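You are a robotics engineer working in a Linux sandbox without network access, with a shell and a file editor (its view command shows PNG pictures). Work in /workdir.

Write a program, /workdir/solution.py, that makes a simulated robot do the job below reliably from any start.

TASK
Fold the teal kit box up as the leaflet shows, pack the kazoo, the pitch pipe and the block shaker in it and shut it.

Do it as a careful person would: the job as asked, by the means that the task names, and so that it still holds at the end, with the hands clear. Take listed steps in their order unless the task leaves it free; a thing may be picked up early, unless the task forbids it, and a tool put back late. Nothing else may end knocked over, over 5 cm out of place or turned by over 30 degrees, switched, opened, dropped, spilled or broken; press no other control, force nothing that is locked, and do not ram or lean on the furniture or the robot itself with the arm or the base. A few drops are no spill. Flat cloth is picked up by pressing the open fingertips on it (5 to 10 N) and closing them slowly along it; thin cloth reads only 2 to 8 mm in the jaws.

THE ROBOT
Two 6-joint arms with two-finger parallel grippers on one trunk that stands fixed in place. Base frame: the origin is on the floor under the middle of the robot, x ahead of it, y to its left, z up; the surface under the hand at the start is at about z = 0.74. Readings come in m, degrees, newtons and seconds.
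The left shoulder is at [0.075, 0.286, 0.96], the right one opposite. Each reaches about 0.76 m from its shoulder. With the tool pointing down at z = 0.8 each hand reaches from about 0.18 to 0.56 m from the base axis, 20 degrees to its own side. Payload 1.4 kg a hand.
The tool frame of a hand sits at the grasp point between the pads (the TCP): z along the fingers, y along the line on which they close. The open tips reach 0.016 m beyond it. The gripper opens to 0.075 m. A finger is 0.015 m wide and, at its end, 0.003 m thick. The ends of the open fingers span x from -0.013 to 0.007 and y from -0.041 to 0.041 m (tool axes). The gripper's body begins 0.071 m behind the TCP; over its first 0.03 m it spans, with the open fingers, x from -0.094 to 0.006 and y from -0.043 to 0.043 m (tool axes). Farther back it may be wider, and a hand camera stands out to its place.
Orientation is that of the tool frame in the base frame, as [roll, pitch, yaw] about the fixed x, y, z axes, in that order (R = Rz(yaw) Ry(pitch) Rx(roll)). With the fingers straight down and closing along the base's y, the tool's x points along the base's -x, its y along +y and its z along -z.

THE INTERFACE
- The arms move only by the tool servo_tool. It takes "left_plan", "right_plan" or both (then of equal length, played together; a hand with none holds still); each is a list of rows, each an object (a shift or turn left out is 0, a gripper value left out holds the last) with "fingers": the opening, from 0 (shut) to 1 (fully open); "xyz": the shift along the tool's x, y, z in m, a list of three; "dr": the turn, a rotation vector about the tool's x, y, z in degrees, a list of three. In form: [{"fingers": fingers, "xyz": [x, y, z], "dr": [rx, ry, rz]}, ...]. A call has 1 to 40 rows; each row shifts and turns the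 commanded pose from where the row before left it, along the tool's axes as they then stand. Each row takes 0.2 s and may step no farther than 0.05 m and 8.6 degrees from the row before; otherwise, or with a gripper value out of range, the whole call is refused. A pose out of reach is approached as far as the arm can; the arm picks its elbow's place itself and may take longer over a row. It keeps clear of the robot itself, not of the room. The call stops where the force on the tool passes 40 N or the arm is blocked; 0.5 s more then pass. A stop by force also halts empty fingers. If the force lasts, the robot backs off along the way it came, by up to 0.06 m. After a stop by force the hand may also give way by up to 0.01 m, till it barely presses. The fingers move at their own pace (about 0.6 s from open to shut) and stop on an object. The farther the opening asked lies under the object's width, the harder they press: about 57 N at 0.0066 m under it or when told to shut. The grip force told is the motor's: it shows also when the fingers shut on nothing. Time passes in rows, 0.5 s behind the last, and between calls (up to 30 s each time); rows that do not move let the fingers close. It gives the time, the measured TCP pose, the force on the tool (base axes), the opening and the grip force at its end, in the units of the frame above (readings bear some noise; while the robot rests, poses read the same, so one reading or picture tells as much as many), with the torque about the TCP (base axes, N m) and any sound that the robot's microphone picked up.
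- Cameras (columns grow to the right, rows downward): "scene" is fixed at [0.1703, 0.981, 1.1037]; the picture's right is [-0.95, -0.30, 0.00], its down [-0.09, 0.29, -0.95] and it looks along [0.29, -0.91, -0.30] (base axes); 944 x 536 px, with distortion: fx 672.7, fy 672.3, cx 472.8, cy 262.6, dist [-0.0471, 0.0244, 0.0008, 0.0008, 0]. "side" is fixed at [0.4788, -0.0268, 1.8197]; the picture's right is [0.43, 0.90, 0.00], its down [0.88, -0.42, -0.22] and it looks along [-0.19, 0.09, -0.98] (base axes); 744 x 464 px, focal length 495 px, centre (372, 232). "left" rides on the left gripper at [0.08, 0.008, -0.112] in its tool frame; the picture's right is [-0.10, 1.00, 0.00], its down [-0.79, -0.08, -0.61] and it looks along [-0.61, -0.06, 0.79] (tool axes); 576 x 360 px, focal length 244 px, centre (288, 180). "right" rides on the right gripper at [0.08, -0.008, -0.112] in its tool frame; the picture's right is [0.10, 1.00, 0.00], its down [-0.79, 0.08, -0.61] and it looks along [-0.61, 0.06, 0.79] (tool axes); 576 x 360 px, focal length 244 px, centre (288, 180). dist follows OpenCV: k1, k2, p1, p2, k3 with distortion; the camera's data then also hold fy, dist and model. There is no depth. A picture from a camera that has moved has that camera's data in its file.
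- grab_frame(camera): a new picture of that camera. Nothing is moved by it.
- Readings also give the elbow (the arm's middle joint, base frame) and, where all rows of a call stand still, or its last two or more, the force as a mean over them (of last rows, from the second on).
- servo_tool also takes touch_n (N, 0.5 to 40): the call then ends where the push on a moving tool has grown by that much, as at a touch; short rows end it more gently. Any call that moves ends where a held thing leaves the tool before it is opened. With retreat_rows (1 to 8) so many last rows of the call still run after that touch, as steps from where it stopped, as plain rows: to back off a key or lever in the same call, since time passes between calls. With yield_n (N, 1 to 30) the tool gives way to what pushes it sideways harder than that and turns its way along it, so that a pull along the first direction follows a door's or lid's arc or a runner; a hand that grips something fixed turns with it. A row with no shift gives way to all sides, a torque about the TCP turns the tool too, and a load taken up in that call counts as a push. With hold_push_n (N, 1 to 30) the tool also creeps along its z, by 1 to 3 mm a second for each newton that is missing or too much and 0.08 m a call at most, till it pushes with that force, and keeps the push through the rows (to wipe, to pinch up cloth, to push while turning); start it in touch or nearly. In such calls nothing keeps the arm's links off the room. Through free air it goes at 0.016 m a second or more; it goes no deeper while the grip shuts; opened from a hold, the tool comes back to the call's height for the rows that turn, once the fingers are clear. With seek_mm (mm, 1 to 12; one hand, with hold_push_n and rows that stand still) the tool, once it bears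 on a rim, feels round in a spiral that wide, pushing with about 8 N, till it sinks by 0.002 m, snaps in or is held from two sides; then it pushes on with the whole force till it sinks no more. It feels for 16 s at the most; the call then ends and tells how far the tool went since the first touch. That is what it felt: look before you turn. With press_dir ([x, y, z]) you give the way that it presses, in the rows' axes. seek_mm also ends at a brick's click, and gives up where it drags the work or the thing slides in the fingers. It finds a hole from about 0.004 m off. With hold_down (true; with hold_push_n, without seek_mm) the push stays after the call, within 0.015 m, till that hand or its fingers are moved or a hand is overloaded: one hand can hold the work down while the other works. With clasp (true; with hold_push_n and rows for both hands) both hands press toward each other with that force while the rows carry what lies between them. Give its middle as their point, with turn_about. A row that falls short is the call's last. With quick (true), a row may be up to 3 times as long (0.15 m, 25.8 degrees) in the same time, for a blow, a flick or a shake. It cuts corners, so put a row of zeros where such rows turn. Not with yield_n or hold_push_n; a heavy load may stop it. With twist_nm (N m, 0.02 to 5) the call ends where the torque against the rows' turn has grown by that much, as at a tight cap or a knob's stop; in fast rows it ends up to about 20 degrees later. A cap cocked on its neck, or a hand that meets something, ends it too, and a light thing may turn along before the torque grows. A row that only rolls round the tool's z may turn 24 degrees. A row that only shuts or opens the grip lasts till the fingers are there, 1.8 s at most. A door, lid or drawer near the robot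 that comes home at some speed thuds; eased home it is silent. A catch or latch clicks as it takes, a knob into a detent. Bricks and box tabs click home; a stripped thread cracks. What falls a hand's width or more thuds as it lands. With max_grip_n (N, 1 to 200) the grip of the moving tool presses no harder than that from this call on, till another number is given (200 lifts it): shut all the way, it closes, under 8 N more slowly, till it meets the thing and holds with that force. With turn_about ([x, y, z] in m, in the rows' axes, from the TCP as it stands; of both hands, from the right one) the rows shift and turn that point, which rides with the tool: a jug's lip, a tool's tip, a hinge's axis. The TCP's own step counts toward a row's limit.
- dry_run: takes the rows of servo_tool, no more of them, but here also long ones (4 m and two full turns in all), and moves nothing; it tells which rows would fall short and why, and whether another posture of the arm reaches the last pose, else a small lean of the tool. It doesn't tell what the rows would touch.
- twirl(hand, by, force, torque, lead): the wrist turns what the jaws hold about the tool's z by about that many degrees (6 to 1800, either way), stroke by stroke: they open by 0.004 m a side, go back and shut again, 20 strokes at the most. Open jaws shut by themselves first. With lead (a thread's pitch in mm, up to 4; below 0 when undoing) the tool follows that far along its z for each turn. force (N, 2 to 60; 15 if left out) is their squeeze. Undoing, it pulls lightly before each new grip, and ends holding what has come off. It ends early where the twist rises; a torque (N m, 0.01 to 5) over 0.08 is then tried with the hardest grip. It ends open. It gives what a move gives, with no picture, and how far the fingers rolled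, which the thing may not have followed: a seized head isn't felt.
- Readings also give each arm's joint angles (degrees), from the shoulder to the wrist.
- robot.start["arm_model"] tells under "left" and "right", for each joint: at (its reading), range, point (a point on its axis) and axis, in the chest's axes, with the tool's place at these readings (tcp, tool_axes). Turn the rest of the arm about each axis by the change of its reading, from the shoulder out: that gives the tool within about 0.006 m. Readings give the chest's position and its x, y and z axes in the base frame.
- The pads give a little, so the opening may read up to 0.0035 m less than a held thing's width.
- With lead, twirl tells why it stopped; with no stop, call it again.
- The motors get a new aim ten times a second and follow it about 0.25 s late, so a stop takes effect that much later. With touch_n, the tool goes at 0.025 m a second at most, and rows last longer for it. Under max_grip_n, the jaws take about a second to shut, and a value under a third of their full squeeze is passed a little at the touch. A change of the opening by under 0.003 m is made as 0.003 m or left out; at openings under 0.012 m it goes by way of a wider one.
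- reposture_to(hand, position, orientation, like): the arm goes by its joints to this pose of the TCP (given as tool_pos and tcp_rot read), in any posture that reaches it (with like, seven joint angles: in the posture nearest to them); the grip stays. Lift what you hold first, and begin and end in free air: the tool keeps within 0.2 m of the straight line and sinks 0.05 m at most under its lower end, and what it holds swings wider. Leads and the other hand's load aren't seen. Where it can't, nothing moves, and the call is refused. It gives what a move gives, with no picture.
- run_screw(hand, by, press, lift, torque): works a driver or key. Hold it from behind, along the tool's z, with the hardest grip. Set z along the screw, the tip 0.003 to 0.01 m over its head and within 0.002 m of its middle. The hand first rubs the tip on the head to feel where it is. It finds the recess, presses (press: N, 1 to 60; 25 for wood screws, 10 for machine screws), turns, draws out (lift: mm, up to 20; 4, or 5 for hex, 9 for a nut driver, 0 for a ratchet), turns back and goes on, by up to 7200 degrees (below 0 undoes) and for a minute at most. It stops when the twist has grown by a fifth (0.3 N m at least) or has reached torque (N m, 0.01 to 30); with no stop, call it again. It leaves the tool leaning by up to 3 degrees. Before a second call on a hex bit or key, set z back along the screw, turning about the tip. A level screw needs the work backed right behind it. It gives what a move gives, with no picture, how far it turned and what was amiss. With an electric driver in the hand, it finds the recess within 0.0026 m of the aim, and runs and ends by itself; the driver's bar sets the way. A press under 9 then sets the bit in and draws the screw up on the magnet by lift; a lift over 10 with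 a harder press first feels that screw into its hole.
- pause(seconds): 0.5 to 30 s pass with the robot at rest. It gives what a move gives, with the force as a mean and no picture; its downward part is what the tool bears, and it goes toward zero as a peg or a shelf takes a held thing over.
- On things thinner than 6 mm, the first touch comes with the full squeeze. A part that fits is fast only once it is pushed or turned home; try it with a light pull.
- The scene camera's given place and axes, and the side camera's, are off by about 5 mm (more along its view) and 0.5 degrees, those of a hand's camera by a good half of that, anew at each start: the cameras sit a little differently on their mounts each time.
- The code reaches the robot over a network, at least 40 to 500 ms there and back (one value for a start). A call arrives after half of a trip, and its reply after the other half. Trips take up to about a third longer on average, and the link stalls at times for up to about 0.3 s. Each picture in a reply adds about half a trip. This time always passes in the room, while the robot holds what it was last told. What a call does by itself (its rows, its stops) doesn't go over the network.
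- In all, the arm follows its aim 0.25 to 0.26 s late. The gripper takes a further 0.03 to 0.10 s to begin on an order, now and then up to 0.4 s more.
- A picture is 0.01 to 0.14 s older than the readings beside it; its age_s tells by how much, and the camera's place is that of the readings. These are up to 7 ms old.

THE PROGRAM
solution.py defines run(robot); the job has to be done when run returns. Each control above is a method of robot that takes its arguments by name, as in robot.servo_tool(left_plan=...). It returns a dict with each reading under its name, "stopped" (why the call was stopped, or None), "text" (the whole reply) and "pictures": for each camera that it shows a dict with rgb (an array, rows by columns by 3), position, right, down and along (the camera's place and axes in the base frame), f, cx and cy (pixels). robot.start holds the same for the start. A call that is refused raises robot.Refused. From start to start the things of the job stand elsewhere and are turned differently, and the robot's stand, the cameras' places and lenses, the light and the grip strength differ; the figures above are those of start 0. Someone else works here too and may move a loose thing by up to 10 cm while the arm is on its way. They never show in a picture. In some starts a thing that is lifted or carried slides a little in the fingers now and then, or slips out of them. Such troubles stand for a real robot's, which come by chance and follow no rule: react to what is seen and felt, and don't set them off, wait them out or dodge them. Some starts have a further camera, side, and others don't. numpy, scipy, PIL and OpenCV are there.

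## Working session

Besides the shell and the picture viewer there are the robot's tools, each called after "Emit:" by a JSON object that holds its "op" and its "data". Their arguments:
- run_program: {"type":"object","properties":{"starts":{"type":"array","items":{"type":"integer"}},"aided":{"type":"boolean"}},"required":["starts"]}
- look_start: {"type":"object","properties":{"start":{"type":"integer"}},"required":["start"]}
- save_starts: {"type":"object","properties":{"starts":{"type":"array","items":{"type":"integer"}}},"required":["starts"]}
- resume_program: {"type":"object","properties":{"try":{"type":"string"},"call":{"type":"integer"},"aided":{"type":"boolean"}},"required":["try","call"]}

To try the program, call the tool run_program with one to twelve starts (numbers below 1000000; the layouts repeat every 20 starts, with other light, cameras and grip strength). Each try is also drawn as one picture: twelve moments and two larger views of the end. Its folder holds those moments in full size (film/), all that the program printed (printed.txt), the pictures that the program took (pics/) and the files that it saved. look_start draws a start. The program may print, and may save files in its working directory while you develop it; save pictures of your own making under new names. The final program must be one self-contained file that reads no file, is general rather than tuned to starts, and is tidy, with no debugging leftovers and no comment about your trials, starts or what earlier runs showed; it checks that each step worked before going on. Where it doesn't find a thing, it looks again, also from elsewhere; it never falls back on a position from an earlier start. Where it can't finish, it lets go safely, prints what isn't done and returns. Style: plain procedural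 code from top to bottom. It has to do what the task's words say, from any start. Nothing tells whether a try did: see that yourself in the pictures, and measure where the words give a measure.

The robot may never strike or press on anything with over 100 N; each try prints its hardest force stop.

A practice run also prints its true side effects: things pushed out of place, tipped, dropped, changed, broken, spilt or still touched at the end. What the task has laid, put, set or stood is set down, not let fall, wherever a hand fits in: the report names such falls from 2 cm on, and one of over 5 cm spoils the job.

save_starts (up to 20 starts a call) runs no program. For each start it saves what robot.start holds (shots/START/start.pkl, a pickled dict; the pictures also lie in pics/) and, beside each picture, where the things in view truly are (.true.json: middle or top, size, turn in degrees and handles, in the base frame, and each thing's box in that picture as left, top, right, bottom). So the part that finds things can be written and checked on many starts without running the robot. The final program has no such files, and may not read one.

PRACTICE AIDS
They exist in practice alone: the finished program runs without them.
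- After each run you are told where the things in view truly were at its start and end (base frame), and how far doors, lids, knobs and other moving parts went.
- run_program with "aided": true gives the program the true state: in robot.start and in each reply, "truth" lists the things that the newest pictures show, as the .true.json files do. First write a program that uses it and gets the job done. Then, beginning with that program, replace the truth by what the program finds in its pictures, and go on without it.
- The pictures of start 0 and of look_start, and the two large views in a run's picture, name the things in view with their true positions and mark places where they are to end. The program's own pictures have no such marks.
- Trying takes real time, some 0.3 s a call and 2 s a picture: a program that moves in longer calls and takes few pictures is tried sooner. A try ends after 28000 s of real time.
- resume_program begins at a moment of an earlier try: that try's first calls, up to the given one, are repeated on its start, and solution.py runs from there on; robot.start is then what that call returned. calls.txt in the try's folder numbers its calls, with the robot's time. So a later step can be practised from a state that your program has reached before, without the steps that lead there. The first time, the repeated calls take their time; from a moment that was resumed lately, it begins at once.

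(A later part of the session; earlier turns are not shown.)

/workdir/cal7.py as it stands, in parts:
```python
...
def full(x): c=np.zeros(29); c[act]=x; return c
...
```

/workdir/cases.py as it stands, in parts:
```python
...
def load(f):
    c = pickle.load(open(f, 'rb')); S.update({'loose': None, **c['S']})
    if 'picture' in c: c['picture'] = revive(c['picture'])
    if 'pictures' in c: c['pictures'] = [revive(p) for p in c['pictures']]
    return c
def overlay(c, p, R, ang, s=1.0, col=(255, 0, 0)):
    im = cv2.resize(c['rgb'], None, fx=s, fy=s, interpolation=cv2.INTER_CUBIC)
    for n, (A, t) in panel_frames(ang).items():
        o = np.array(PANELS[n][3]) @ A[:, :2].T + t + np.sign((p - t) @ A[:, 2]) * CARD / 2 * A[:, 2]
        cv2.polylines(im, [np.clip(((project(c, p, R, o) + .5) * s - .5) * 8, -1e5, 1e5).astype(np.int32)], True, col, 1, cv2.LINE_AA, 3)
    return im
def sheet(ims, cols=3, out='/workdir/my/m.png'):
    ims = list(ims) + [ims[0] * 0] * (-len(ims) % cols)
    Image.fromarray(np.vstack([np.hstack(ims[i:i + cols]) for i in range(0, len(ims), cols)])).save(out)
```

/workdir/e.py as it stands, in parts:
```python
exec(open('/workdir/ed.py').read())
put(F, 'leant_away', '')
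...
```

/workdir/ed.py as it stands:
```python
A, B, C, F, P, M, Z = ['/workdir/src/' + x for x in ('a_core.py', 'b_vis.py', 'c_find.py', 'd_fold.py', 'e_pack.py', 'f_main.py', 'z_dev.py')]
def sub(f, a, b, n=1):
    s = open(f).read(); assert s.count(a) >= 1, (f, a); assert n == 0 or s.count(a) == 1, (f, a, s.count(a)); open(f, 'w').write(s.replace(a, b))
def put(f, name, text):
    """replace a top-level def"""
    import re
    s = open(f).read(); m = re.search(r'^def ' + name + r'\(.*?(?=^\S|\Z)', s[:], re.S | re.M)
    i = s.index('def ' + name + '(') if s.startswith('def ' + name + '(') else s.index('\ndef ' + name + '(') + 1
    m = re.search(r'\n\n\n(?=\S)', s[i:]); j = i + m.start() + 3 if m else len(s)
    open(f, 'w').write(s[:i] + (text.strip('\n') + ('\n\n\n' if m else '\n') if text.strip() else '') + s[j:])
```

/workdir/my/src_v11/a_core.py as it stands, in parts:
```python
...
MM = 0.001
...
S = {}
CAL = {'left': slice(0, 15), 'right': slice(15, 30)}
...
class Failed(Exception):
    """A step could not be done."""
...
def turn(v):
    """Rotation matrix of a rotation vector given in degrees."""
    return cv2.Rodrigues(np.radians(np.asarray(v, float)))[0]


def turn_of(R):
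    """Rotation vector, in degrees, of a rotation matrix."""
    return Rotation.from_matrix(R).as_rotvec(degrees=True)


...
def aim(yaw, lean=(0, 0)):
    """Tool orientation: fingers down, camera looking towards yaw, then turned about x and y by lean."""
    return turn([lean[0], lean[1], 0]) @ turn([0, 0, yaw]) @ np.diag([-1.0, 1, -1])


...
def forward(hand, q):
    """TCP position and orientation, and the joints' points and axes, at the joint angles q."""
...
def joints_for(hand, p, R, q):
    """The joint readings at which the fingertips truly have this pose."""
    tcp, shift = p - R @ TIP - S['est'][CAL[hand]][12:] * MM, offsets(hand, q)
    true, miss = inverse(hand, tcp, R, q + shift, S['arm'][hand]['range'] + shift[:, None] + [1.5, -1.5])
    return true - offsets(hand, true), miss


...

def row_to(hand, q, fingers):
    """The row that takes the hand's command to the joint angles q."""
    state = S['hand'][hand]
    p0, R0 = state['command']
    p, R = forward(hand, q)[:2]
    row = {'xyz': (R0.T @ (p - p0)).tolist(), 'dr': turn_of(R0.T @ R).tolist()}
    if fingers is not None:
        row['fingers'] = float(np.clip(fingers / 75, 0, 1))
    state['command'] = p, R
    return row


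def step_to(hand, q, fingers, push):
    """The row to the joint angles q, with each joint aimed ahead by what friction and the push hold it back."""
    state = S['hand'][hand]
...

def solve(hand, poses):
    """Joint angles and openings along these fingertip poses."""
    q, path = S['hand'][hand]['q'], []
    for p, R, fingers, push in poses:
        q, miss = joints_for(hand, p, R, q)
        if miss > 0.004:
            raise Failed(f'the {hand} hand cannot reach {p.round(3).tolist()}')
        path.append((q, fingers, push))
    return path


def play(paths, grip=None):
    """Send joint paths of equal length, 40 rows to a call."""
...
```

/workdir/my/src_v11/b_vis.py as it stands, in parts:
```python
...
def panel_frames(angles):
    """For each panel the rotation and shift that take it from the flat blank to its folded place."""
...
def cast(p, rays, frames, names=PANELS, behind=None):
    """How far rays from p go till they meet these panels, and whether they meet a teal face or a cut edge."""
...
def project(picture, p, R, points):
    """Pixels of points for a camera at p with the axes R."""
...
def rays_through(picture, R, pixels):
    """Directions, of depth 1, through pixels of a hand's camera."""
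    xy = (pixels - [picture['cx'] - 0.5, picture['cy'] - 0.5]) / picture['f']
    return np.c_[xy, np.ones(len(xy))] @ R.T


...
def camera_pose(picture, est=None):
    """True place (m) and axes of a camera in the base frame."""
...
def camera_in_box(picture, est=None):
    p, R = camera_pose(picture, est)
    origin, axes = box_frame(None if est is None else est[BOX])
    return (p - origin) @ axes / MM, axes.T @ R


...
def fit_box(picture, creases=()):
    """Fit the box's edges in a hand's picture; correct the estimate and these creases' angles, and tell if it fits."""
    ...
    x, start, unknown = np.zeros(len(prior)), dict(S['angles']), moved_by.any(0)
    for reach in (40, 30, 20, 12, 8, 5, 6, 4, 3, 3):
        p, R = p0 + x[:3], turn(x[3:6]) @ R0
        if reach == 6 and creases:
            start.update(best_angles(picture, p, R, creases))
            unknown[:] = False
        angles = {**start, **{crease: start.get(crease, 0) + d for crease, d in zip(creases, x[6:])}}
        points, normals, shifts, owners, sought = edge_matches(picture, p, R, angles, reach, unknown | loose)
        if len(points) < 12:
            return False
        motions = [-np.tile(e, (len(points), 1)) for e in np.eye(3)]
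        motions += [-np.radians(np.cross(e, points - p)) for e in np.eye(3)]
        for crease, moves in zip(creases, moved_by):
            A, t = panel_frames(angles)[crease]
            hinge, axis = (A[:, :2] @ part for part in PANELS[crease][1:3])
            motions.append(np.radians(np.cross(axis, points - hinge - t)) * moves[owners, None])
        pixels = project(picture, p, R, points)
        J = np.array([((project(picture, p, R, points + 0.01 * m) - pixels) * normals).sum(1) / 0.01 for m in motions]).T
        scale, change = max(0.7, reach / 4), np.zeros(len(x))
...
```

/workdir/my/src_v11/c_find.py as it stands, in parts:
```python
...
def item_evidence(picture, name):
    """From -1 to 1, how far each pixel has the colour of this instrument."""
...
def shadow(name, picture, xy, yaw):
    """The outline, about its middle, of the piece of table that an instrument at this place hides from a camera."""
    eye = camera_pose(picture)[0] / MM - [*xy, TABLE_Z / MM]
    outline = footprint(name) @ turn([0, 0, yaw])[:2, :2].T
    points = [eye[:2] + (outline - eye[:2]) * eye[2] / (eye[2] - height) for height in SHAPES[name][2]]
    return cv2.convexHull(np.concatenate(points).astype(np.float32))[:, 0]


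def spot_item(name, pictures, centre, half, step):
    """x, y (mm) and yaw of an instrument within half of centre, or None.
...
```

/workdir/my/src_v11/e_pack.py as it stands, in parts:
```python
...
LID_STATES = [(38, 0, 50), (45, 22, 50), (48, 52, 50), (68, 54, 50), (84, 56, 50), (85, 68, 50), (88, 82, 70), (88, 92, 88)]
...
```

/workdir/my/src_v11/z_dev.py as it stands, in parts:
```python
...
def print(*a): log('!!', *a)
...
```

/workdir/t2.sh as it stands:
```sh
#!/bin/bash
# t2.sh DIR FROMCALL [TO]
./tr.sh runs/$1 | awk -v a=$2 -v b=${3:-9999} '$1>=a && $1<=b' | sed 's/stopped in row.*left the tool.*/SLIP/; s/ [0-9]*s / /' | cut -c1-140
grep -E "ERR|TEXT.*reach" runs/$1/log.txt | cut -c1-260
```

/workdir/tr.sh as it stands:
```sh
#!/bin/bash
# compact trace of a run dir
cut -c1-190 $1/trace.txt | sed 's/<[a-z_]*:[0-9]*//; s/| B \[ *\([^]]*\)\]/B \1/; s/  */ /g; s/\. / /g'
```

View /workdir/my/m.png

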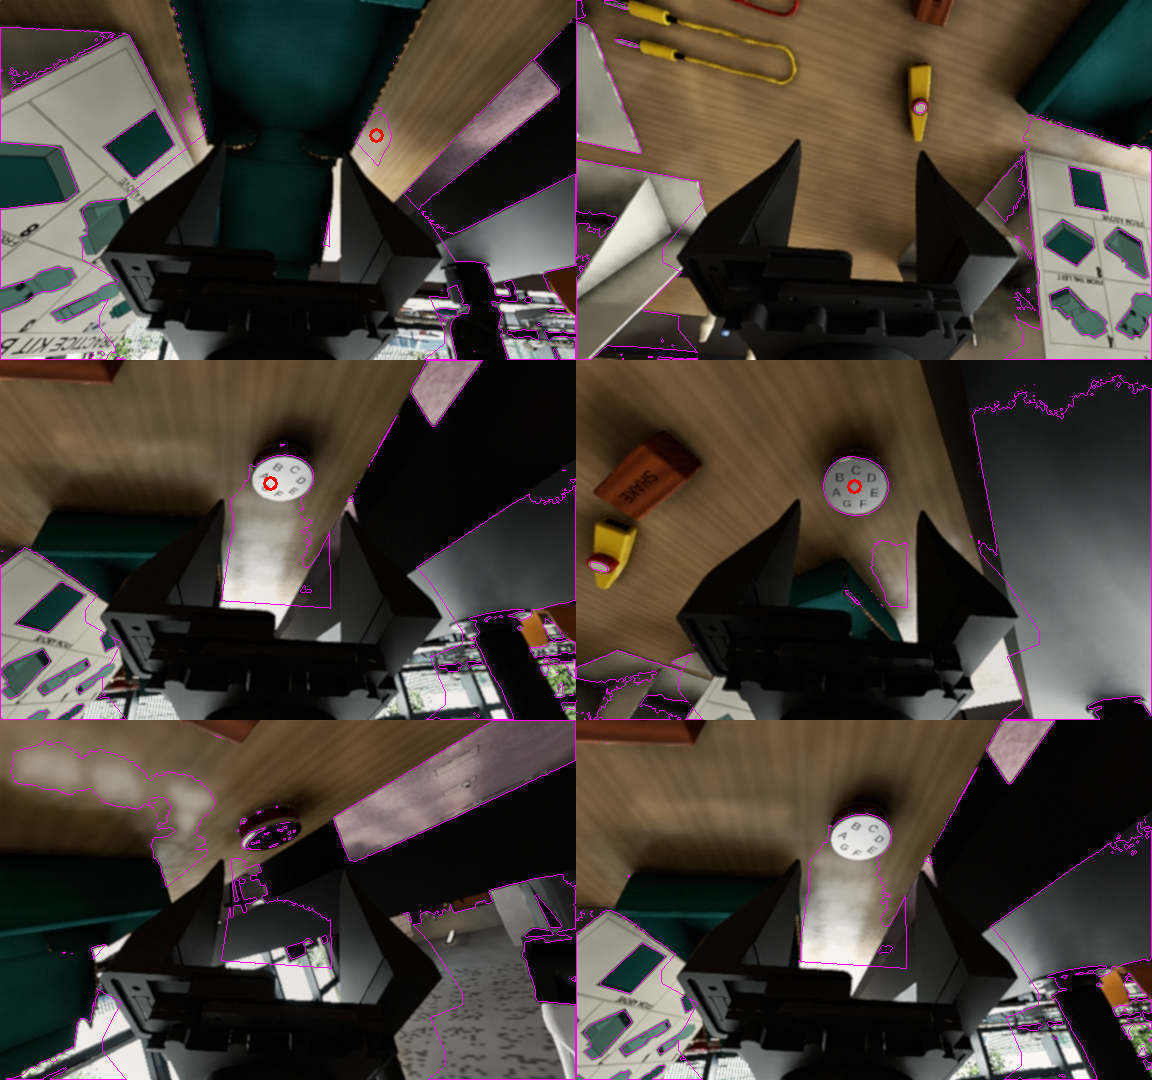

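```bash
cd /workdir && sed -n '/INJECTED/,$p' runs/099_start7/log.txt | cut -c1-170; python3 - <<'EOF'
exec(open('/workdir/cases.py').read())
ims=[]
fs=sorted(f for f in glob.glob('runs/099_start7/c/fit_*') if 630<int(f.split('fit_')[1].split('_')[0])<682)
print(fs)
for f in fs[:3]+fs[-1:]:
    c=load(f); p=c['picture']; ok=fit_box(p,c['creases'])
    P,R=camera_in_box(p)
    ims+= [overlay(p,P,R,S['angles']), overlay(p,P,R,c['angles'],col=(255,255,0))]
    if f==fs[0]:
        rows, columns = 2 * np.array(np.nonzero(p['teal'][::2, ::2]))
        rays, ev = rays_through(p, R, np.c_[columns, rows]), p['teal'][rows, columns]
        for st in LID_STATES+[(70,48,54)]:
            print(st, ev@cast(P,rays,panel_frames({**S['angles'],**dict(zip(['back wall','lid','lid flap'],st))}))[1])
sheet(ims[:6],2)
EOF
```

```text
!! INJECTED
  633 fit r ok 88/135 d[-1.  6. -0.]  box [373.  39.  -3.] err [-1.  3.  0.]
  633 LID open 113 true 61.3 LF54
  635 fit r BAD box [373.  39.  -3.] err [-1.  3.  0.]
  638 fit r BAD box [373.  39.  -3.] err [-1.  3.  0.]
  641 fit r BAD box [373.  39.  -3.] err [-1.  3.  0.]
  644 fit r BAD box [373.  39.  -3.] err [-1.  3.  0.]
!! Trying to shut the lid: the box does not look as it should.
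[644 1936s real 1965] FAILED | IW99 WT80 fS89 nS89 BW70 FW89 fFE90 fBE90 nBE88 nFE90 L48 fW87 nW93 LF54 | box [374.  36.  -3.] | l [-68.9 379.7 241.4] g0.0 | r [ -36.6 -1
  655 fit r ok 87/136 d[-0. -0.  0.]  box [373.  40.  -2.] err [-1.  4.  1.]
  655 LID open 113 true 61.3 LF54
  657 fit r BAD box [373.  40.  -2.] err [-1.  4.  1.]
  660 fit r BAD box [373.  40.  -2.] err [-1.  4.  1.]
  663 fit r BAD box [373.  40.  -2.] err [-1.  4.  1.]
  666 fit r BAD box [373.  40.  -2.] err [-1.  4.  1.]
!! Trying to shut the lid: the box does not look as it should.
[666 1968s real 1986] FAILED | IW99 WT80 fS89 nS89 BW70 FW89 fFE90 fBE90 nBE88 nFE90 L48 fW87 nW93 LF54 | box [374.  36.  -3.] | l [-68.4 379.  241.1] g0.0 | r [ -35.  -1
  677 fit r ok 85/136 d[0. 0. 0.]  box [373.  40.  -3.] err [-1.  4.  0.]
  677 LID open 113 true 61.3 LF54
  679 fit r BAD box [373.  40.  -3.] err [-1.  4.  0.]
  682 fit r ok 77/121 d[ 2. -2.  0.]  box [377.  39.  -4.] err [ 3.  3. -1.]
  711 fit r ok 95/141 d[-1. -2. -0.]  box [374.  41.  -3.] err [2. 3. 1.]
  714 fit l ok 219/229 d[-2.  4. -0.] L90/91(n73) box [373.  37.  -4.] err [ 1. -1.  0.]
  715 LID open 2 true 1.9 LF88
  724 fit r ok 86/134 d[-3. -3.  1.]  box [374.  40.  -3.] err [2. 2. 1.]
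  727 fit l ok 224/235 d[-0.  5. -0.] L90/92(n76) box [373.  36.  -4.] err [ 1. -2.  0.]
  728 LID open 2 true 0.6 LF87
[728 2166s real 2151] == 12 shut | IW99 WT80 fS89 nS89 BW87 FW89 fFE90 fBE89 nBE89 nFE90 L92 fW88 nW92 LF87 | box [372.  38.  -4.]
   resume 12 at 729
!! The box is folded, packed and shut.
['runs/099_start7/c/fit_633_96.pkl', 'runs/099_start7/c/fit_635_97.pkl', 'runs/099_start7/c/fit_638_98.pkl', 'runs/099_start7/c/fit_641_99.pkl', 'runs/099_start7/c/fit_644_100.pkl', 'runs/099_start7/c/fit_655_101.pkl', 'runs/099_start7/c/fit_657_102.pkl', 'runs/099_start7/c/fit_660_103.pkl', 'runs/099_start7/c/fit_663_104.pkl', 'runs/099_start7/c/fit_666_105.pkl', 'runs/099_start7/c/fit_677_106.pkl', 'runs/099_start7/c/fit_679_107.pkl']
(38, 0, 50) 639.4794
(45, 22, 50) 651.2719
(48, 52, 50) 628.9673
(68, 54, 50) 460.91678
(84, 56, 50) 101.49463
(85, 68, 50) -72.38078
(88, 82, 70) -104.963394
(88, 92, 88) 2.4682775
(70, 48, 54) 511.64514
```

View /workdir/my/m.png

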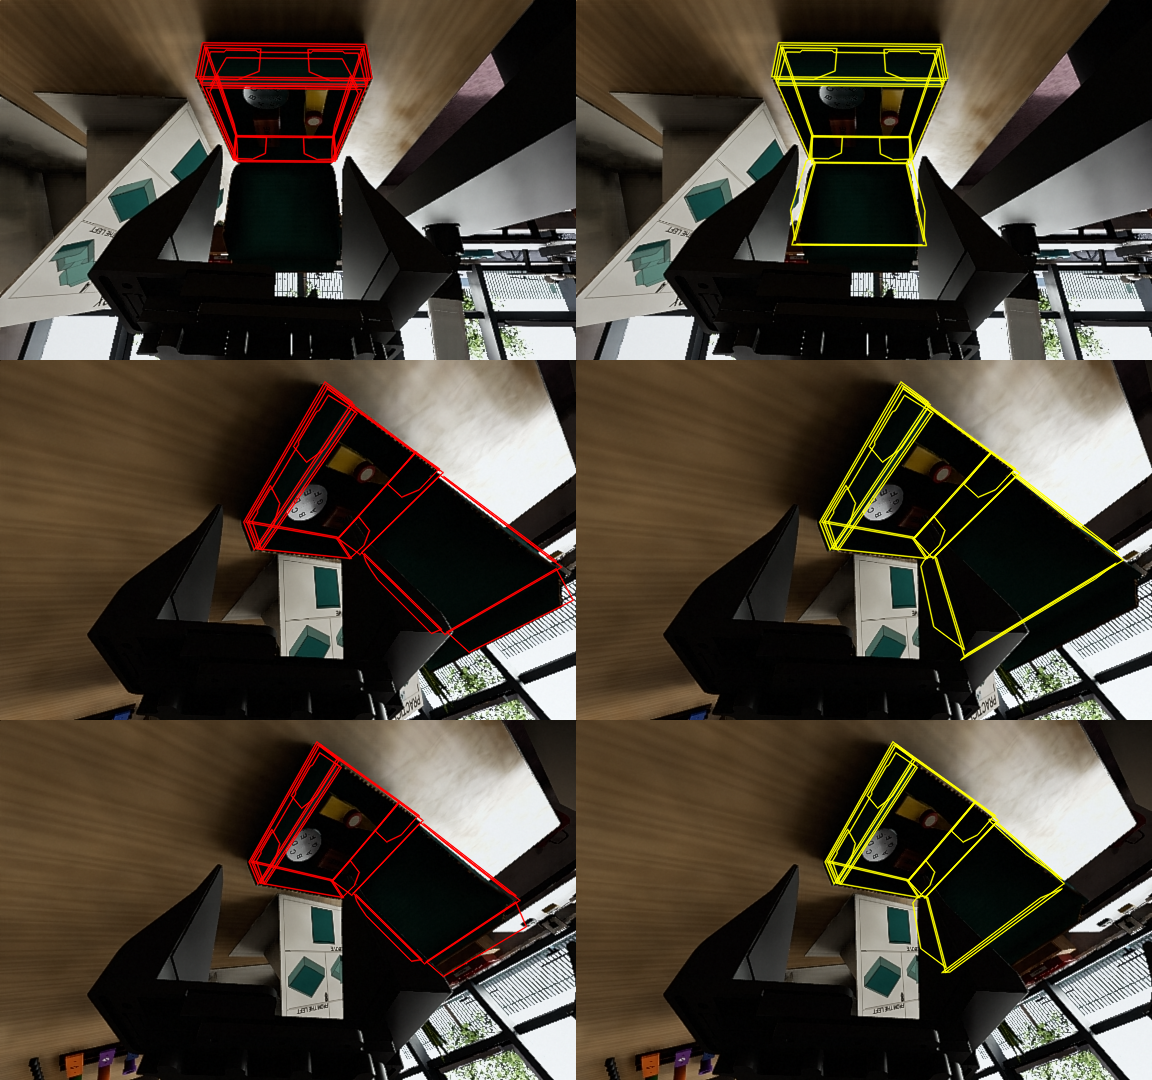

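```bash
cd /workdir && cat fits.py && python3 - <<'EOF'
exec(open('/workdir/ed.py').read())
put(A,'row_to','''
def row_to(hand, q, fingers):
    """The row that takes the hand's command to the joint angles q, or as far towards them as a row may step."""
    state = S['hand'][hand]
    p0, R0 = state['command']
    p, R = forward(hand, q)[:2]
    shift, twist = R0.T @ (p - p0), turn_of(R0.T @ R)
    share = 1 / max(1, np.linalg.norm(shift) / 0.049, np.linalg.norm(twist) / 8.5)
    row = {'xyz': (share * shift).tolist(), 'dr': (share * twist).tolist()}
    if fingers is not None:
        row['fingers'] = float(np.clip(fingers / 75, 0, 1))
    state['command'] = p0 + share * (p - p0), R0 @ turn(share * twist)
    return row
''')
print(open(A).read().count('row_to('))
EOF
grep -n "row_to(" src/*.py; grep -c BAD runs/099_*/log.txt; grep -h "BAD" runs/099_*/log.txt | cut -c1-120 | head -30
```

```text
exec(open('/workdir/cases.py').read())
import sys
from multiprocessing import Pool
cv2.setNumThreads(1)
def one(f):
    c=load(f); S['fit']=None; ok=fit_box(c['picture'],c['creases']); t=S['fit'] or [0]*6
    return f.split('runs/')[1].replace('/c/fit','').replace('start','').rsplit('_',1)[0],int(c['ok']),int(ok),int(t[3]),int(t[5]),(S['est'][BOX]-c['box']).round().astype(int).tolist()
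if __name__=='__main__':
    fs=[f for p in sys.argv[1:] for f in sorted(glob.glob(f'/workdir/runs/{p}'))]
    for r in Pool(2).map(one,fs):
        if not (r[1] and r[2] and r[3]>0.55*r[4]): print(*r)
4
src/a_core.py:199:def row_to(hand, q, fingers):
src/a_core.py:220:    return row_to(hand, q + FRICTION_LAG * state['lead'] + give, fingers)
src/a_core.py:322:        send({hand: [row_to(hand, aimed + share * change, None) for share in (0.3, 0.6, 0.85, 1)]})
src/a_core.py:349:    rows = [row_to(hand, state['q'] + (q - state['q']) * i / 9, 75) for i in range(1, 10)]
runs/099_start1/log.txt:0
runs/099_start11/log.txt:0
runs/099_start13/log.txt:2
runs/099_start14/log.txt:0
runs/099_start15/log.txt:0
runs/099_start24/log.txt:0
runs/099_start25/log.txt:0
runs/099_start26/log.txt:2
runs/099_start29/log.txt:0
runs/099_start3/log.txt:0
runs/099_start39/log.txt:0
runs/099_start7/log.txt:9
  421 fit l BAD 77/97 d[ 0. -2.  0.] nW98/97(n0) box [383.  45.  -4.] err [0. 2. 0.]
  421 fit l BAD 38/177 d[ 2.  8. -0.] nW70/97(n8) box [390. 120.  -9.] err [ 7. 77. -5.]
  241 fit l BAD 56/157 d[-3. -4. -0.] IW63/28(n25) box [364. 101.   1.] err [  1. -21.  -0.]
  241 fit l BAD 16/285 d[ 6.  4. -0.] IW116/28(n0) box [380.  35.  -3.] err [ 17. -87.  -4.]
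  635 fit r BAD box [373.  39.  -3.] err [-1.  3.  0.]
  638 fit r BAD box [373.  39.  -3.] err [-1.  3.  0.]
  641 fit r BAD box [373.  39.  -3.] err [-1.  3.  0.]
  644 fit r BAD box [373.  39.  -3.] err [-1.  3.  0.]
  657 fit r BAD box [373.  40.  -2.] err [-1.  4.  1.]
  660 fit r BAD box [373.  40.  -2.] err [-1.  4.  1.]
  663 fit r BAD box [373.  40.  -2.] err [-1.  4.  1.]
  666 fit r BAD box [373.  40.  -2.] err [-1.  4.  1.]
  679 fit r BAD box [373.  40.  -3.] err [-1.  4.  0.]
```

```bash
cd /workdir && python3 - <<'EOF'
exec(open('/workdir/ed.py').read())
put(A,'row_to','''
def row_to(hand, q, fingers, longest=1):
    """The row that takes the hand's command towards the joint angles q, by at most so many times a row's limit."""
    state = S['hand'][hand]
    p0, R0 = state['command']
    p, R = forward(hand, q)[:2]
    shift, twist = R0.T @ (p - p0), turn_of(R0.T @ R)
    share = longest / max(longest, np.linalg.norm(shift) / 0.049, np.linalg.norm(twist) / 8.5)
    row = {'xyz': (share * shift).tolist(), 'dr': (share * twist).tolist()}
    if fingers is not None:
        row['fingers'] = float(np.clip(fingers / 75, 0, 1))
    state['command'] = p0 + share * (p - p0), R0 @ turn(share * twist)
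    return row
''')
sub(A,"* i / 9, 75) for i","* i / 9, 75, 10) for i")
put(A,'solve','''
def solve(hand, poses):
    """Joint angles and openings along these fingertip poses; a hand that stands at a joint's end may stay there."""
    q, path = S['hand'][hand]['q'], []
    slack = 0.004 + joints_for(hand, *S['hand'][hand]['goal'], q)[1]
    for p, R, fingers, push in poses:
        q, miss = joints_for(hand, p, R, q)
        if miss > slack:
            raise Failed(f'the {hand} hand cannot reach {p.round(3).tolist()}')
        path.append((q, fingers, push))
    return path
''')
sub(B,"""        if len(points) < 12:
            return False
""","""        if len(points) < 12 and reach > 8:
            continue
        if len(points) < 12:
            return False
""")
EOF
python3 fits.py '099_start7/c/fit_6[3-9]*' '099_start26/c/fit_241*' '099_start13/c/fit_421*'; grep -B3 -A12 "^129 " runs/099_start39/trace.txt | cut -c1-200 | head -8; grep -n "^12[89] \|^130 " runs/099_start39/calls.txt | cut -c1-600
```

```text
099_7_635 0 1 66 108 [2, 2, 0]
099_7_638 0 1 73 117 [3, 3, -1]
099_7_641 0 1 57 109 [1, 4, 0]
099_7_644 0 1 45 91 [1, 1, 0]
099_7_657 0 1 69 111 [2, 2, 0]
099_7_660 0 1 74 118 [3, 3, -1]
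099_7_663 0 1 58 112 [1, 4, 0]
099_7_666 0 1 48 94 [1, 1, 0]
099_7_679 0 1 64 107 [2, 1, 0]
099_26_241 0 0 56 157 [1, -21, 0]
099_26_241 0 0 16 285 [17, -87, -4]
099_13_421 0 0 77 97 [0, 2, 0]
099_13_421 0 0 38 177 [7, 77, -5]
126 361s pinch:1042<pinch:1805 | nS92 | B [368. 100.  -2.] | l[-74.4   4.1  11.5] g46.5/0 F[-4. -0. 18.] 
127 365s pinch:1045<pinch:1805 | nS115 | B [368. 100.  -2.] | l[-69.5   4.3   6.3] g28.2/0 F[-2. -1. 19.] 
128 367s pinch:1047<pinch:1805 | nS118 | B [368. 100.  -2.] | l[-68.6   4.5   6.1] g26.7/0 F[-2. -3. 19.] 
129 370s pinch:1048<pinch:1805 | nS112 | B [372. 103.  -1.] | l[-80.4   7.9  13. ] g12.6/0 F[ 1. -1.  3.] stopped in row 1 (left hand): the held thing left the tool; the commanded pose is now the meas
130 372s pinch:1048<pinch:1805 |  | B [372. 103.  -1.] | r[  -3.4 -141.3   -2.3] g0.0/38 F[ 1. -0. 15.] 
132 374s insist:274<lift:381 |  | B [372. 103.  -1.] | r[  -3.7 -138.7    0.5] g0.0/38 F[ 0. -0.  0.] 
133 376s insist:274<lift:383 |  | B [372. 103.  -1.] | r[  -7.  -138.3  116.5] g0.0/39 F[ 0. -0. -2.] 
134 382s travel:245<park:391 |  | B [373. 103.  -1.] | r[ -41.8 -516.9  244.4] g0.0/39 F[ 1.  2. -2.] 
128:128 367.4 s servo_tool
129:129 369.6 s servo_tool
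130:130 371.5 s servo_tool
```

```bash
cd /workdir && python3 - <<'EOF'
exec(open('/workdir/cases.py').read())
for run,st,p in (('39',2,(0.289,0.109,0.753)),('3',8,(0.327,0.277,0.754))):
    s,d=pickle.load(open(f'runs/099_start{run}/st_{st}.pkl','rb')); S.update(s)
    print(S['arm']['left']['range'].tolist(), S['est'][CAL['left']])
    for roll in (25,30,34,38,42):
        R=turn([0,roll,0])@aim(-90)
        q,m=joints_for('left',np.array(p),R,S['hand']['left']['q']); print(roll,q,round(m,4))
EOF
./t2.sh 099_start14 335 353; grep -A12 "== 10" runs/099_start39/log.txt | cut -c1-150; sed -n '/== 10/,/== 11/p' runs/099_start39/log.txt | cut -c1-150 | tail -22;  sed -n '/== 10/,/== 11/p' runs/099_start3/log.txt | cut -c1-150
```

```text
[[-148.0, 173.0], [-88.0, 118.0], [2.0, 175.0], [-88.0, 88.0], [2.0, 178.0], [-118.0, 118.0]] [ -0.07  -0.82  -1.02  -2.92  -1.12   3.8    2.79   2.23  -3.46   0.02   0.07   0.62 -15.34   7.56  -6.77]
25 [ 37.05  48.96  89.02  66.4   76.39 -59.49] 0.0
30 [ 35.86  53.44  82.83  72.79  74.12 -61.82] 0.0
34 [ 35.    57.26  77.58  78.09  72.44 -63.73] 0.0
38 [ 34.21  61.31  71.98  83.59  70.91 -65.68] 0.0
42 [ 33.49  65.64  65.87  86.7   69.49 -67.68] 0.0124
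[[-148.0, 173.0], [-88.0, 118.0], [2.0, 175.0], [-88.0, 88.0], [2.0, 178.0], [-118.0, 118.0]] [  0.21  -0.54  -0.13  -5.6    0.32  -0.16  -0.15   0.86   1.25  -0.12  -0.42   0.23 -20.83   2.19   4.15]
25 [ 10.52  45.66  97.46  67.06  85.16 -80.09] 0.0
30 [ 10.13  50.46  90.86  73.85  84.53 -80.86] 0.0
34 [  9.85  54.46  85.4   79.32  84.07 -81.48] 0.0
38 [  9.59  58.6   79.72  84.86  83.66 -82.09] 0.0
42 [  9.36  62.93  73.63  86.71  83.29 -82.7 ] 0.0179
335 insist:274 | B 353 49 -1 | r[-49.1 -80.1 10.6] g15.0/2 F[-1 -1 2.] SLIP
336 insist:274 | B 353 49 -1 | l[86.3 38.3 9.6] g2.4/27 F[ 1 1 12.] 
337 insist:274 | B 353 49 -1 | r[-51.6 -79.1 8.3] g15.0/2 F[ 1 -0 10.] 
338 close_on:328 | WT51 IW124 B 353 49 -1 | r[-51.4 -80.6 7.9] g11.5/15 F[-1 -2 12.] 
339 close_on:328 | WT57 IW122 B 353 49 -1 | r[-51.3 -81.7 7.2] g8.8/24 F[ 1 0 11.] 
340 close_on:328 | WT58 IW121 B 353 49 -1 | r[-51.3 -81.7 7.1] g8.8/24 F[ 1 1 11.] 
341 insist:274 | nS88 WT59 IW119 B 353 49 -1 | r[-51.7 -82.4 7.1] g12.6/0 F[ 0 0 11.] 
342 insist:274 | WT64 IW113 B 353 49 -1 | r[-52.2 -81.2 6.2] g12.6/1 F[ 1 0 13.] 
343 close_on:328 | WT66 IW114 B 353 49 -1 | r[-52.4 -81.1 6.1] g8.8/19 F[ 3 1 14.] 
344 close_on:328 | B 353 49 -1 | r[-52.5 -81.1 6.1] g8.8/19 F[ 3 1 15.] 
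345 insist:274 | WT70 IW108 B 353 49 -1 | r[-52.5 -82.2 5.5] g12.9/0 F[ 2 -0 13.] 
346 insist:274 | nS89 WT80 IW99 B 353 49 -1 | r[-53 -81.5 3.7] g12.9/0 F[ 1 -0 17.] heard: click, click 
347 close_on:328 | FW90 WT81 B 353 49 -1 | r[-53 -81.2 3.7] g9.1/22 F[ 3 -0 16.] 
348 close_on:328 | B 353 49 -1 | r[-53 -81.2 3.7] g8.8/22 F[ 2 1 15.] 
349 insist:274 | FW90 WT79 B 353 49 -1 | r[-49.4 -83.8 7.7] g12.9/0 F[ 0 -0 2.] 
350 insist:274 | FW90 B 353 49 -1 | r[-60.2 -84.1 10.6] g29.7/0 F[ 2 2 -2.] 
352 insist:274 | B 353 49 -1 | r[-74.2 -95.8 96.4] g29.7/0 F[-0 -1 -2.] 
353 travel:245 | B 353 49 -1 | r[ -49.2 -483.8 203.8] g0.0/40 F[ 3 -1 1.] 
   TEXT right hand out of reach, approached as far as the arm can: row 1 (row 1: the arm can't take that pose from this posture; short by 0.0 m and 9.0 degrees)
[544 1645s real 1722] == 10 raise_back_wall | nFE90 IW99 nS89 WT80 FW89 nBE86 fFE90 BW38 nW93 fS90 fBE86 fW89 LF54 | box [375.  44.  -3.]
   resume 10 at 545
  548 fit r ok 86/104 d[-1. -2. -0.]  box [375.  49.  -4.] err [-0.  5. -1.]
  550 spot pitch n1 [ 647.5 -280.5    0. ] true [ 653. -277.  177.    9.    0.]
  557 fit r ok 80/108 d[ 0. -1.  0.]  box [374.  50.  -4.] err [-1.  6. -1.]
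  566 fit r ok 87/90 d[-0. -1. -0.]  box [375.  51.  -4.] err [ 0.  7. -1.]
  566 spot pitch n1 [400.   16.1   0. ] true [399.   8.  81.  12.   0.]
  568 spot kazoo n1 [ 386. -260.  102.] true [ 383. -263.  102.   13.    0.]
!! Trying to pack the instruments: the fingers missed the kazoo.
[572 1710s real 1776] FAILED | nFE90 IW99 nS89 WT80 FW89 nBE86 fFE90 BW38 nW93 fS90 fBE86 fW89 LF54 | box [375.  44.  -3.] | l [-79.5 365.  242.9] g0.
  583 fit r ok 85/102 d[-0. -3. -0.]  box [375.  54.  -4.] err [-0. 10. -1.]
  583 spot pitch n1 [399.7  17.9   0. ] true [399.   8.  81.  12.   0.]
  585 spot kazoo n1 None true [ 349. -346.  100.   13.    0.]
  585 spot kazoo n1 None true [ 349. -346.  100.   13.    0.]
  590 spot kazoo n2 [ 349.  -346.5   99. ] true [ 349. -346.  100.   13.    0.]
  592 spot kazoo n1 [ 350. -347.  102.] true [ 349. -346.  100.   13.    0.]
  599 fit r ok 82/90 d[ 1.  3. -1.]  box [373.  52.  -3.] err [-2.  8. -0.]
  607 fit r ok 101/106 d[-2. -1.  0.]  box [376.  52.  -4.] err [ 1.  8. -1.]
  607 spot pitch n1 [401.   14.4   0. ] true [399.   8.  81.  12.   0.]
  607 spot kazoo n1 [337.   55.4 264. ] true [337.  53.  86.  16.   0.]
  609 spot block n1 None true [ 598. -159.   72.   15.    0.]
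  614 spot block n2 [ 590. -173.   66.] true [ 598. -159.   72.   15.    0.]
  616 spot block n1 [ 595. -174.   69.] true [ 598. -159.   72.   15.    0.]
  624 fit r ok 71/91 d[2. 1. 0.]  box [374.  52.  -4.] err [-1.  8. -1.]
  634 fit r ok 99/110 d[-2. -2. -0.]  box [377.  54.  -4.] err [-1.  7. -0.]
  634 spot pitch n1 [402.3  21.9   0. ] true [401.  12.  80.  12.   0.]
  634 spot kazoo n1 [338.3  61.4 264. ] true [340.  57.  86.  16.   0.]
  634 spot block n1 [406.8 120.9  90. ] true [404.  96.  87.  35.  34.]
  636 spot block n1 [401.3 113.9  84. ] true [404.  96.  87.  35.  34.]
  643 fit r ok 78/97 d[-1.  0. -0.]  box [378.  54.  -4.] err [-0.  7. -0.]
  651 fit r ok 86/107 d[-1. -2. -0.]  box [379.  55.  -5.] err [ 1.  8. -1.]
  651 spot pitch n1 [404.5  19.    0. ] true [401.  11.  80.  12.   0.]
  651 spot kazoo n1 [340.5  58.5 267. ] true [340.  57.  86.  16.   0.]
  651 spot block n1 [409.  94.  87.] true [405.  77.  87.  18.   0.]
[651 1878s real 1912] == 11 pack | nFE90 IW99 nS89 WT80 FW89 nBE86 fFE90 BW35 nW93 fS90 fBE86 fW89 LF54 | box [378.  47.  -4.]
[631 1644s real 1746] == 10 raise_back_wall | nS89 IW98 FW89 nFE90 WT81 BW38 nBE87 fS90 fFE90 fBE89 nW93 fW92 LF52 | box [373.  46.  -2.]
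   resume 10 at 632
  635 fit r ok 80/92 d[ 0. -2. -0.]  box [373.  48.  -3.] err [ 0.  2. -1.]
  637 spot pitch n1 [ 563.5 -141.     0. ] true [ 566. -137.  110.    9.    0.]
  644 fit r ok 83/116 d[-0.  0. -0.]  box [372.  48.  -3.] err [-1.  2. -1.]
  652 fit r ok 82/92 d[-0. -2. -0.]  box [373.  49.  -3.] err [ 0.  3. -1.]
  652 spot pitch n1 [396.7  12.6   0. ] true [396.   7.   3.  12.   0.]
  662 spot kazoo n1 [ 201.5 -200.   219. ] true [ 207. -195.   42.   13.    0.]
  679 spot kazoo n1 [ 201. -199.  219.] true [ 207. -195.   42.   13.    0.]
  700 spot kazoo n1 [ 430. -234.  186.] true [ 433. -233.    7.   13.    0.]
  708 fit r ok 77/97 d[-0.  2. -0.]  box [372.  48.  -2.] err [-1.  2. -0.]
  716 fit r ok 93/109 d[-1. -2.  0.]  box [374.  50.  -3.] err [ 1.  4. -1.]
  716 spot pitch n1 [398.   10.5   0. ] true [396.   7.   3.  12.   0.]
  716 spot kazoo n1 [335.5  47.  267. ] true [336.  49.  88.  16.   0.]
  721 spot block n1 [ 335.5 -187.5   39. ] true [ 337. -183.   38.   15.    0.]
   TEXT stopped in row 6 (right hand): the held thing left the tool; the commanded pose is now the measured one
!! Trying to pack the instruments: a move was cut short (stopped in row 6 (right hand): the held thing left the tool; the commanded pose is now the me
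[730 1760s real 1848] FAILED | nS89 IW98 FW89 nFE90 WT81 BW38 nBE87 fS90 fFE90 fBE89 nW93 fW92 LF52 | box [373.  46.  -2.] | l [-74.4 367.1 242.7] g0.
!! The right hand is not clear: an instrument slipped from the fingers.
  739 fit r ok 78/85 d[-0. -7.  0.]  box [374.  57.  -3.] err [ 1. 11. -1.]
  739 spot pitch n1 [395.5  12.8   0. ] true [396.   7.   3.  12.   0.]
  739 spot kazoo n1 [334.5  49.3 267. ] true [336.  49.  88.  16.   0.]
  744 spot block n1 [ 336. -193.   42.] true [ 338. -188.   40.   15.    0.]
  755 fit r ok 55/104 d[ 0. -0. -0.]  box [373.  57.  -2.] err [-0. 11.  0.]
  763 fit r ok 88/123 d[-2. -1. -0.]  box [377.  58.  -3.] err [1. 8. 0.]
  763 spot pitch n1 [399.4  15.    0. ] true [398.  11.   3.  12.   0.]
  763 spot kazoo n1 [339.9  51.5 267. ] true [338.  53.  88.  16.   0.]
  763 spot block n1 [402.4 106.5  90. ] true [399.  98.  88.  18.   0.]
  765 spot block n1 [399.9 102.5  90. ] true [399.  98.  88.  18.   0.]
  772 fit r ok 70/102 d[0. 6. 0.]  box [377.  52.  -3.] err [ 1.  2. -0.]
  780 fit r ok 69/83 d[-1. -0. -0.]  box [378.  52.  -3.] err [2. 2. 0.]
  780 spot pitch n1 [401.3  14.    0. ] true [398.  11.   3.  12.   0.]
  780 spot kazoo n1 [338.8  52.  270. ] true [338.  53.  88.  16.   0.]
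  780 spot block n1 [407.3  89.   84. ] true [403.  81.  87.  18.   0.]
[780 1827s real 1906] == 11 pack | nS89 IW98 FW89 nFE90 WT81 BW34 nBE87 fS90 fFE90 fBE85 nW93 fW92 LF52 | box [376.  50.  -3.]
```

```bash
cd /workdir && cat > my/sv.py <<'EOF'
exec(open('/workdir/cases.py').read())
import sys
def show(f,k=0):
    c=load(glob.glob(f'/workdir/runs/{f}')[-1]); p=c['pictures'][k]; n=c['name']; e=item_evidence(p,n)*p['usable']
    r=spot_item(n,c['pictures'],*c['args']); t=c['true']; P,R=camera_pose(p)
    uv=project(p,P,R,np.array([t[0]*MM,t[1]*MM,.755])).astype(int); z=2
    im=cv2.resize(p['rgb'],None,fx=z,fy=z,interpolation=cv2.INTER_CUBIC); cs,_=cv2.findContours((cv2.resize(e,None,fx=z,fy=z)>0).astype(np.uint8),cv2.RETR_LIST,cv2.CHAIN_APPROX_NONE); cv2.drawContours(im,cs,-1,(255,0,255),1)
    if r is not None:
        o=shadow(n,p,r[:2],r[2])+r[:2]; cv2.polylines(im,[(project(p,P,R,np.c_[o*MM,np.full(len(o),.74)])*z).astype(np.int32)],True,(0,255,0),1)
    return cv2.getRectSubPix(im,(380,380),tuple((uv*z).astype(float)))
if __name__=='__main__': sheet([show(f) for f in sys.argv[1:]],3)
EOF
python3 my/sv.py '099_start39/c/spot_609*' '099_start39/c/spot_616*' '099_start39/c/spot_651*' '099_start3/c/spot_721*' '099_start3/c/spot_744*' '099_start3/c/spot_780*'; ./t2.sh 099_start3 720 762; grep -h "spot block n1" runs/099_*/log.txt | awk '{print}' | cut -c1-90 | head -50
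```

```text
720 travel:245 | B 373 46 -2 | r[ -42.7 -258.4 80.8] g75.1/0 F[3 2 0.] 
726 take:1408 | B 373 46 -2 | r[ -33.4 -247.1 32.6] g58.0/0 F[-0 -0 3.] 
727 take:1410 | B 373 46 -2 | r[ -27.1 -241.1 2.1] g58.0/0 F[-2 -2 3.] 
728 close_on:328 | B 373 46 -2 | r[ -24.5 -240.3 2.1] g33.7/15 F[ 0 -1 1.] 
729 close_on:328 | B 373 46 -2 | r[ -24.5 -240.3 2.2] g33.7/15 F[-1 -1 1.] 
730 take:1414 | B 373 46 -2 | r[ -24.2 -240.1 55.4] g24.7/0 F[ 1 -1 -2.] SLIP
732 set_down:1422 | B 373 46 -2 | r[ -26.4 -239 54.8] g2.7/0 F[-3 -2 0.] 
733 insist:274 | B 373 46 -2 | l[-74.3 367 242.6] g0.0/39 F[ 1 -0 0.] 
735 insist:274 | B 373 46 -2 | l[-74.3 367 242.6] g0.0/38 F[ 0 -1 -0.] 
736 travel:245 | B 373 46 -2 | l[-74 366.3 239.8] g0.0/38 F[-1 -0 -1.] 
737 travel:245 | B 373 46 -2 | l[-74.7 366.9 239.7] g0.0/38 F[0 1 1.] 
738 travel:245 | B 373 46 -2 | r[ -0.1 -20.7 128.1] g75.1/0 F[-5 -5 -1.] 
743 travel:245 | B 373 46 -2 | r[ -45.7 -262.6 79.9] g75.1/0 F[ 2 2 -0.] 
749 take:1408 | B 373 46 -2 | r[ -34.3 -258.7 32.6] g58.0/0 F[-0 -1 2.] 
750 take:1410 | B 373 46 -2 | r[ -28.6 -253.3 2 ] g58.0/0 F[-4 -2 4.] 
751 close_on:328 | B 373 46 -2 | r[ -25.2 -251.7 2 ] g33.7/15 F[-2 -1 1.] 
752 close_on:328 | B 373 46 -2 | r[ -25.2 -251.7 2 ] g33.7/15 F[-2 -1 2.] 
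753 take:1414 | B 373 46 -2 | r[ -27 -252.2 64.5] g33.7/15 F[ 0 0 -3.] 
754 pack:1504 | B 373 46 -2 | r[22.6 31.7 63.7] g33.7/15 F[-6 -6 -1.] 
756 set_down:1422 | B 373 46 -2 | r[23 32.2 65.3] g33.7/15 F[ 3 1 -1.] 
757 set_down:1426 | BW34 fBE85 B 376 50 -3 | r[26.1 39 27.3] g33.8/16 F[-1 0 4.] 
758 set_down:1427 | B 376 50 -3 | r[25.9 39.7 18 ] g33.7/15 F[-1 -0 3.] 
759 set_down:1429 | B 376 50 -3 | r[24.8 22.3 45 ] g45.5/0 F[ 5 5 -1.] 
760 insist:274 | B 376 50 -3 | r[24.6 22.2 44.7] g45.5/0 F[ 4 3 -0.] 
761 insist:274 | B 376 50 -3 | r[23.3 19.5 89.3] g45.5/0 F[ 0 0 -1.] 
762 travel:245 | B 376 50 -3 | r[ -0.1 -18.8 131.9] g74.5/0 F[4 5 0.] 
  672 spot block n1 [ 347.5 -418.5   12. ] true [ 354. -412.    6.   15.    0.]
  677 spot block n1 [ 351.  -416.5    9. ] true [ 354. -412.    6.   15.    0.]
  701 spot block n1 [400.1  89.7  84. ] true [397.  83.  87.  18.   0.]
  623 spot block n1 [ 449.5 -211.5  129. ] true [ 452. -212.  127.   15.    0.]
  639 spot block n1 [405.3  94.6  84. ] true [398.  81.  86.  18.   0.]
  541 spot block n1 [ 410.5 -349.5   60. ] true [ 412. -341.   57.   15.    0.]
  556 spot block n1 [412.2 100.3  87. ] true [409.  89.  87.  18.   0.]
  605 spot block n1 [ 331.  -148.5    0. ] true [ 332. -147.  178.   15.    0.]
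  626 spot block n1 [398.1  95.3  84. ] true [399.  84.  86.  18.   0.]
  738 spot block n1 [ 248.5 -138.    36. ] true [ 248. -138.   35.   15.    0.]
  747 spot block n1 [ 247.5 -137.5   36. ] true [ 248. -138.   35.   15.    0.]
  767 spot block n1 [ 375. -208.    9.] true [ 372. -208.    7.   15.    0.]
  784 spot block n1 [399.6  85.4  84. ] true [399.  77.  86.  18.   0.]
  604 spot block n1 [ 506.5 -241.5   63. ] true [ 508. -235.   60.   15.    0.]
  621 spot block n1 [400.4  97.8  87. ] true [399.  89.  88.  18.   0.]
  39 spot block n1 [544.  -43.5 153. ] true [548. -45. 154.  15.   0.]
  597 spot block n1 [706.  -82.5   0. ] true [706. -78.   0.  15.   0.]
  599 spot block n1 [705. -79.   0.] true [706. -78.   0.  15.   0.]
  620 spot block n1 [ 380.  -205.5  150. ] true [ 377. -203.  150.   15.    0.]
  638 spot block n1 [401.7  84.6  84. ] true [398.  76.  86.  18.   0.]
  585 spot block n1 [ 326.5 -366.    90. ] true [ 327. -362.   88.   15.    0.]
  600 spot block n1 [402.8  95.1  87. ] true [399.  86.  87.  18.   0.]
  721 spot block n1 [ 335.5 -187.5   39. ] true [ 337. -183.   38.   15.    0.]
  744 spot block n1 [ 336. -193.   42.] true [ 338. -188.   40.   15.    0.]
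  763 spot block n1 [402.4 106.5  90. ] true [399.  98.  88.  18.   0.]
  765 spot block n1 [399.9 102.5  90. ] true [399.  98.  88.  18.   0.]
  780 spot block n1 [407.3  89.   84. ] true [403.  81.  87.  18.   0.]
  609 spot block n1 None true [ 598. -159.   72.   15.    0.]
  616 spot block n1 [ 595. -174.   69.] true [ 598. -159.   72.   15.    0.]
  634 spot block n1 [406.8 120.9  90. ] true [404.  96.  87.  35.  34.]
  636 spot block n1 [401.3 113.9  84. ] true [404.  96.  87.  35.  34.]
  651 spot block n1 [409.  94.  87.] true [405.  77.  87.  18.   0.]
  589 spot block n1 [554.5 -75.   36. ] true [551. -72.  29.  15.   0.]
  604 spot block n1 [402.   78.9  87. ] true [400.  72.  87.  18.   0.]
```

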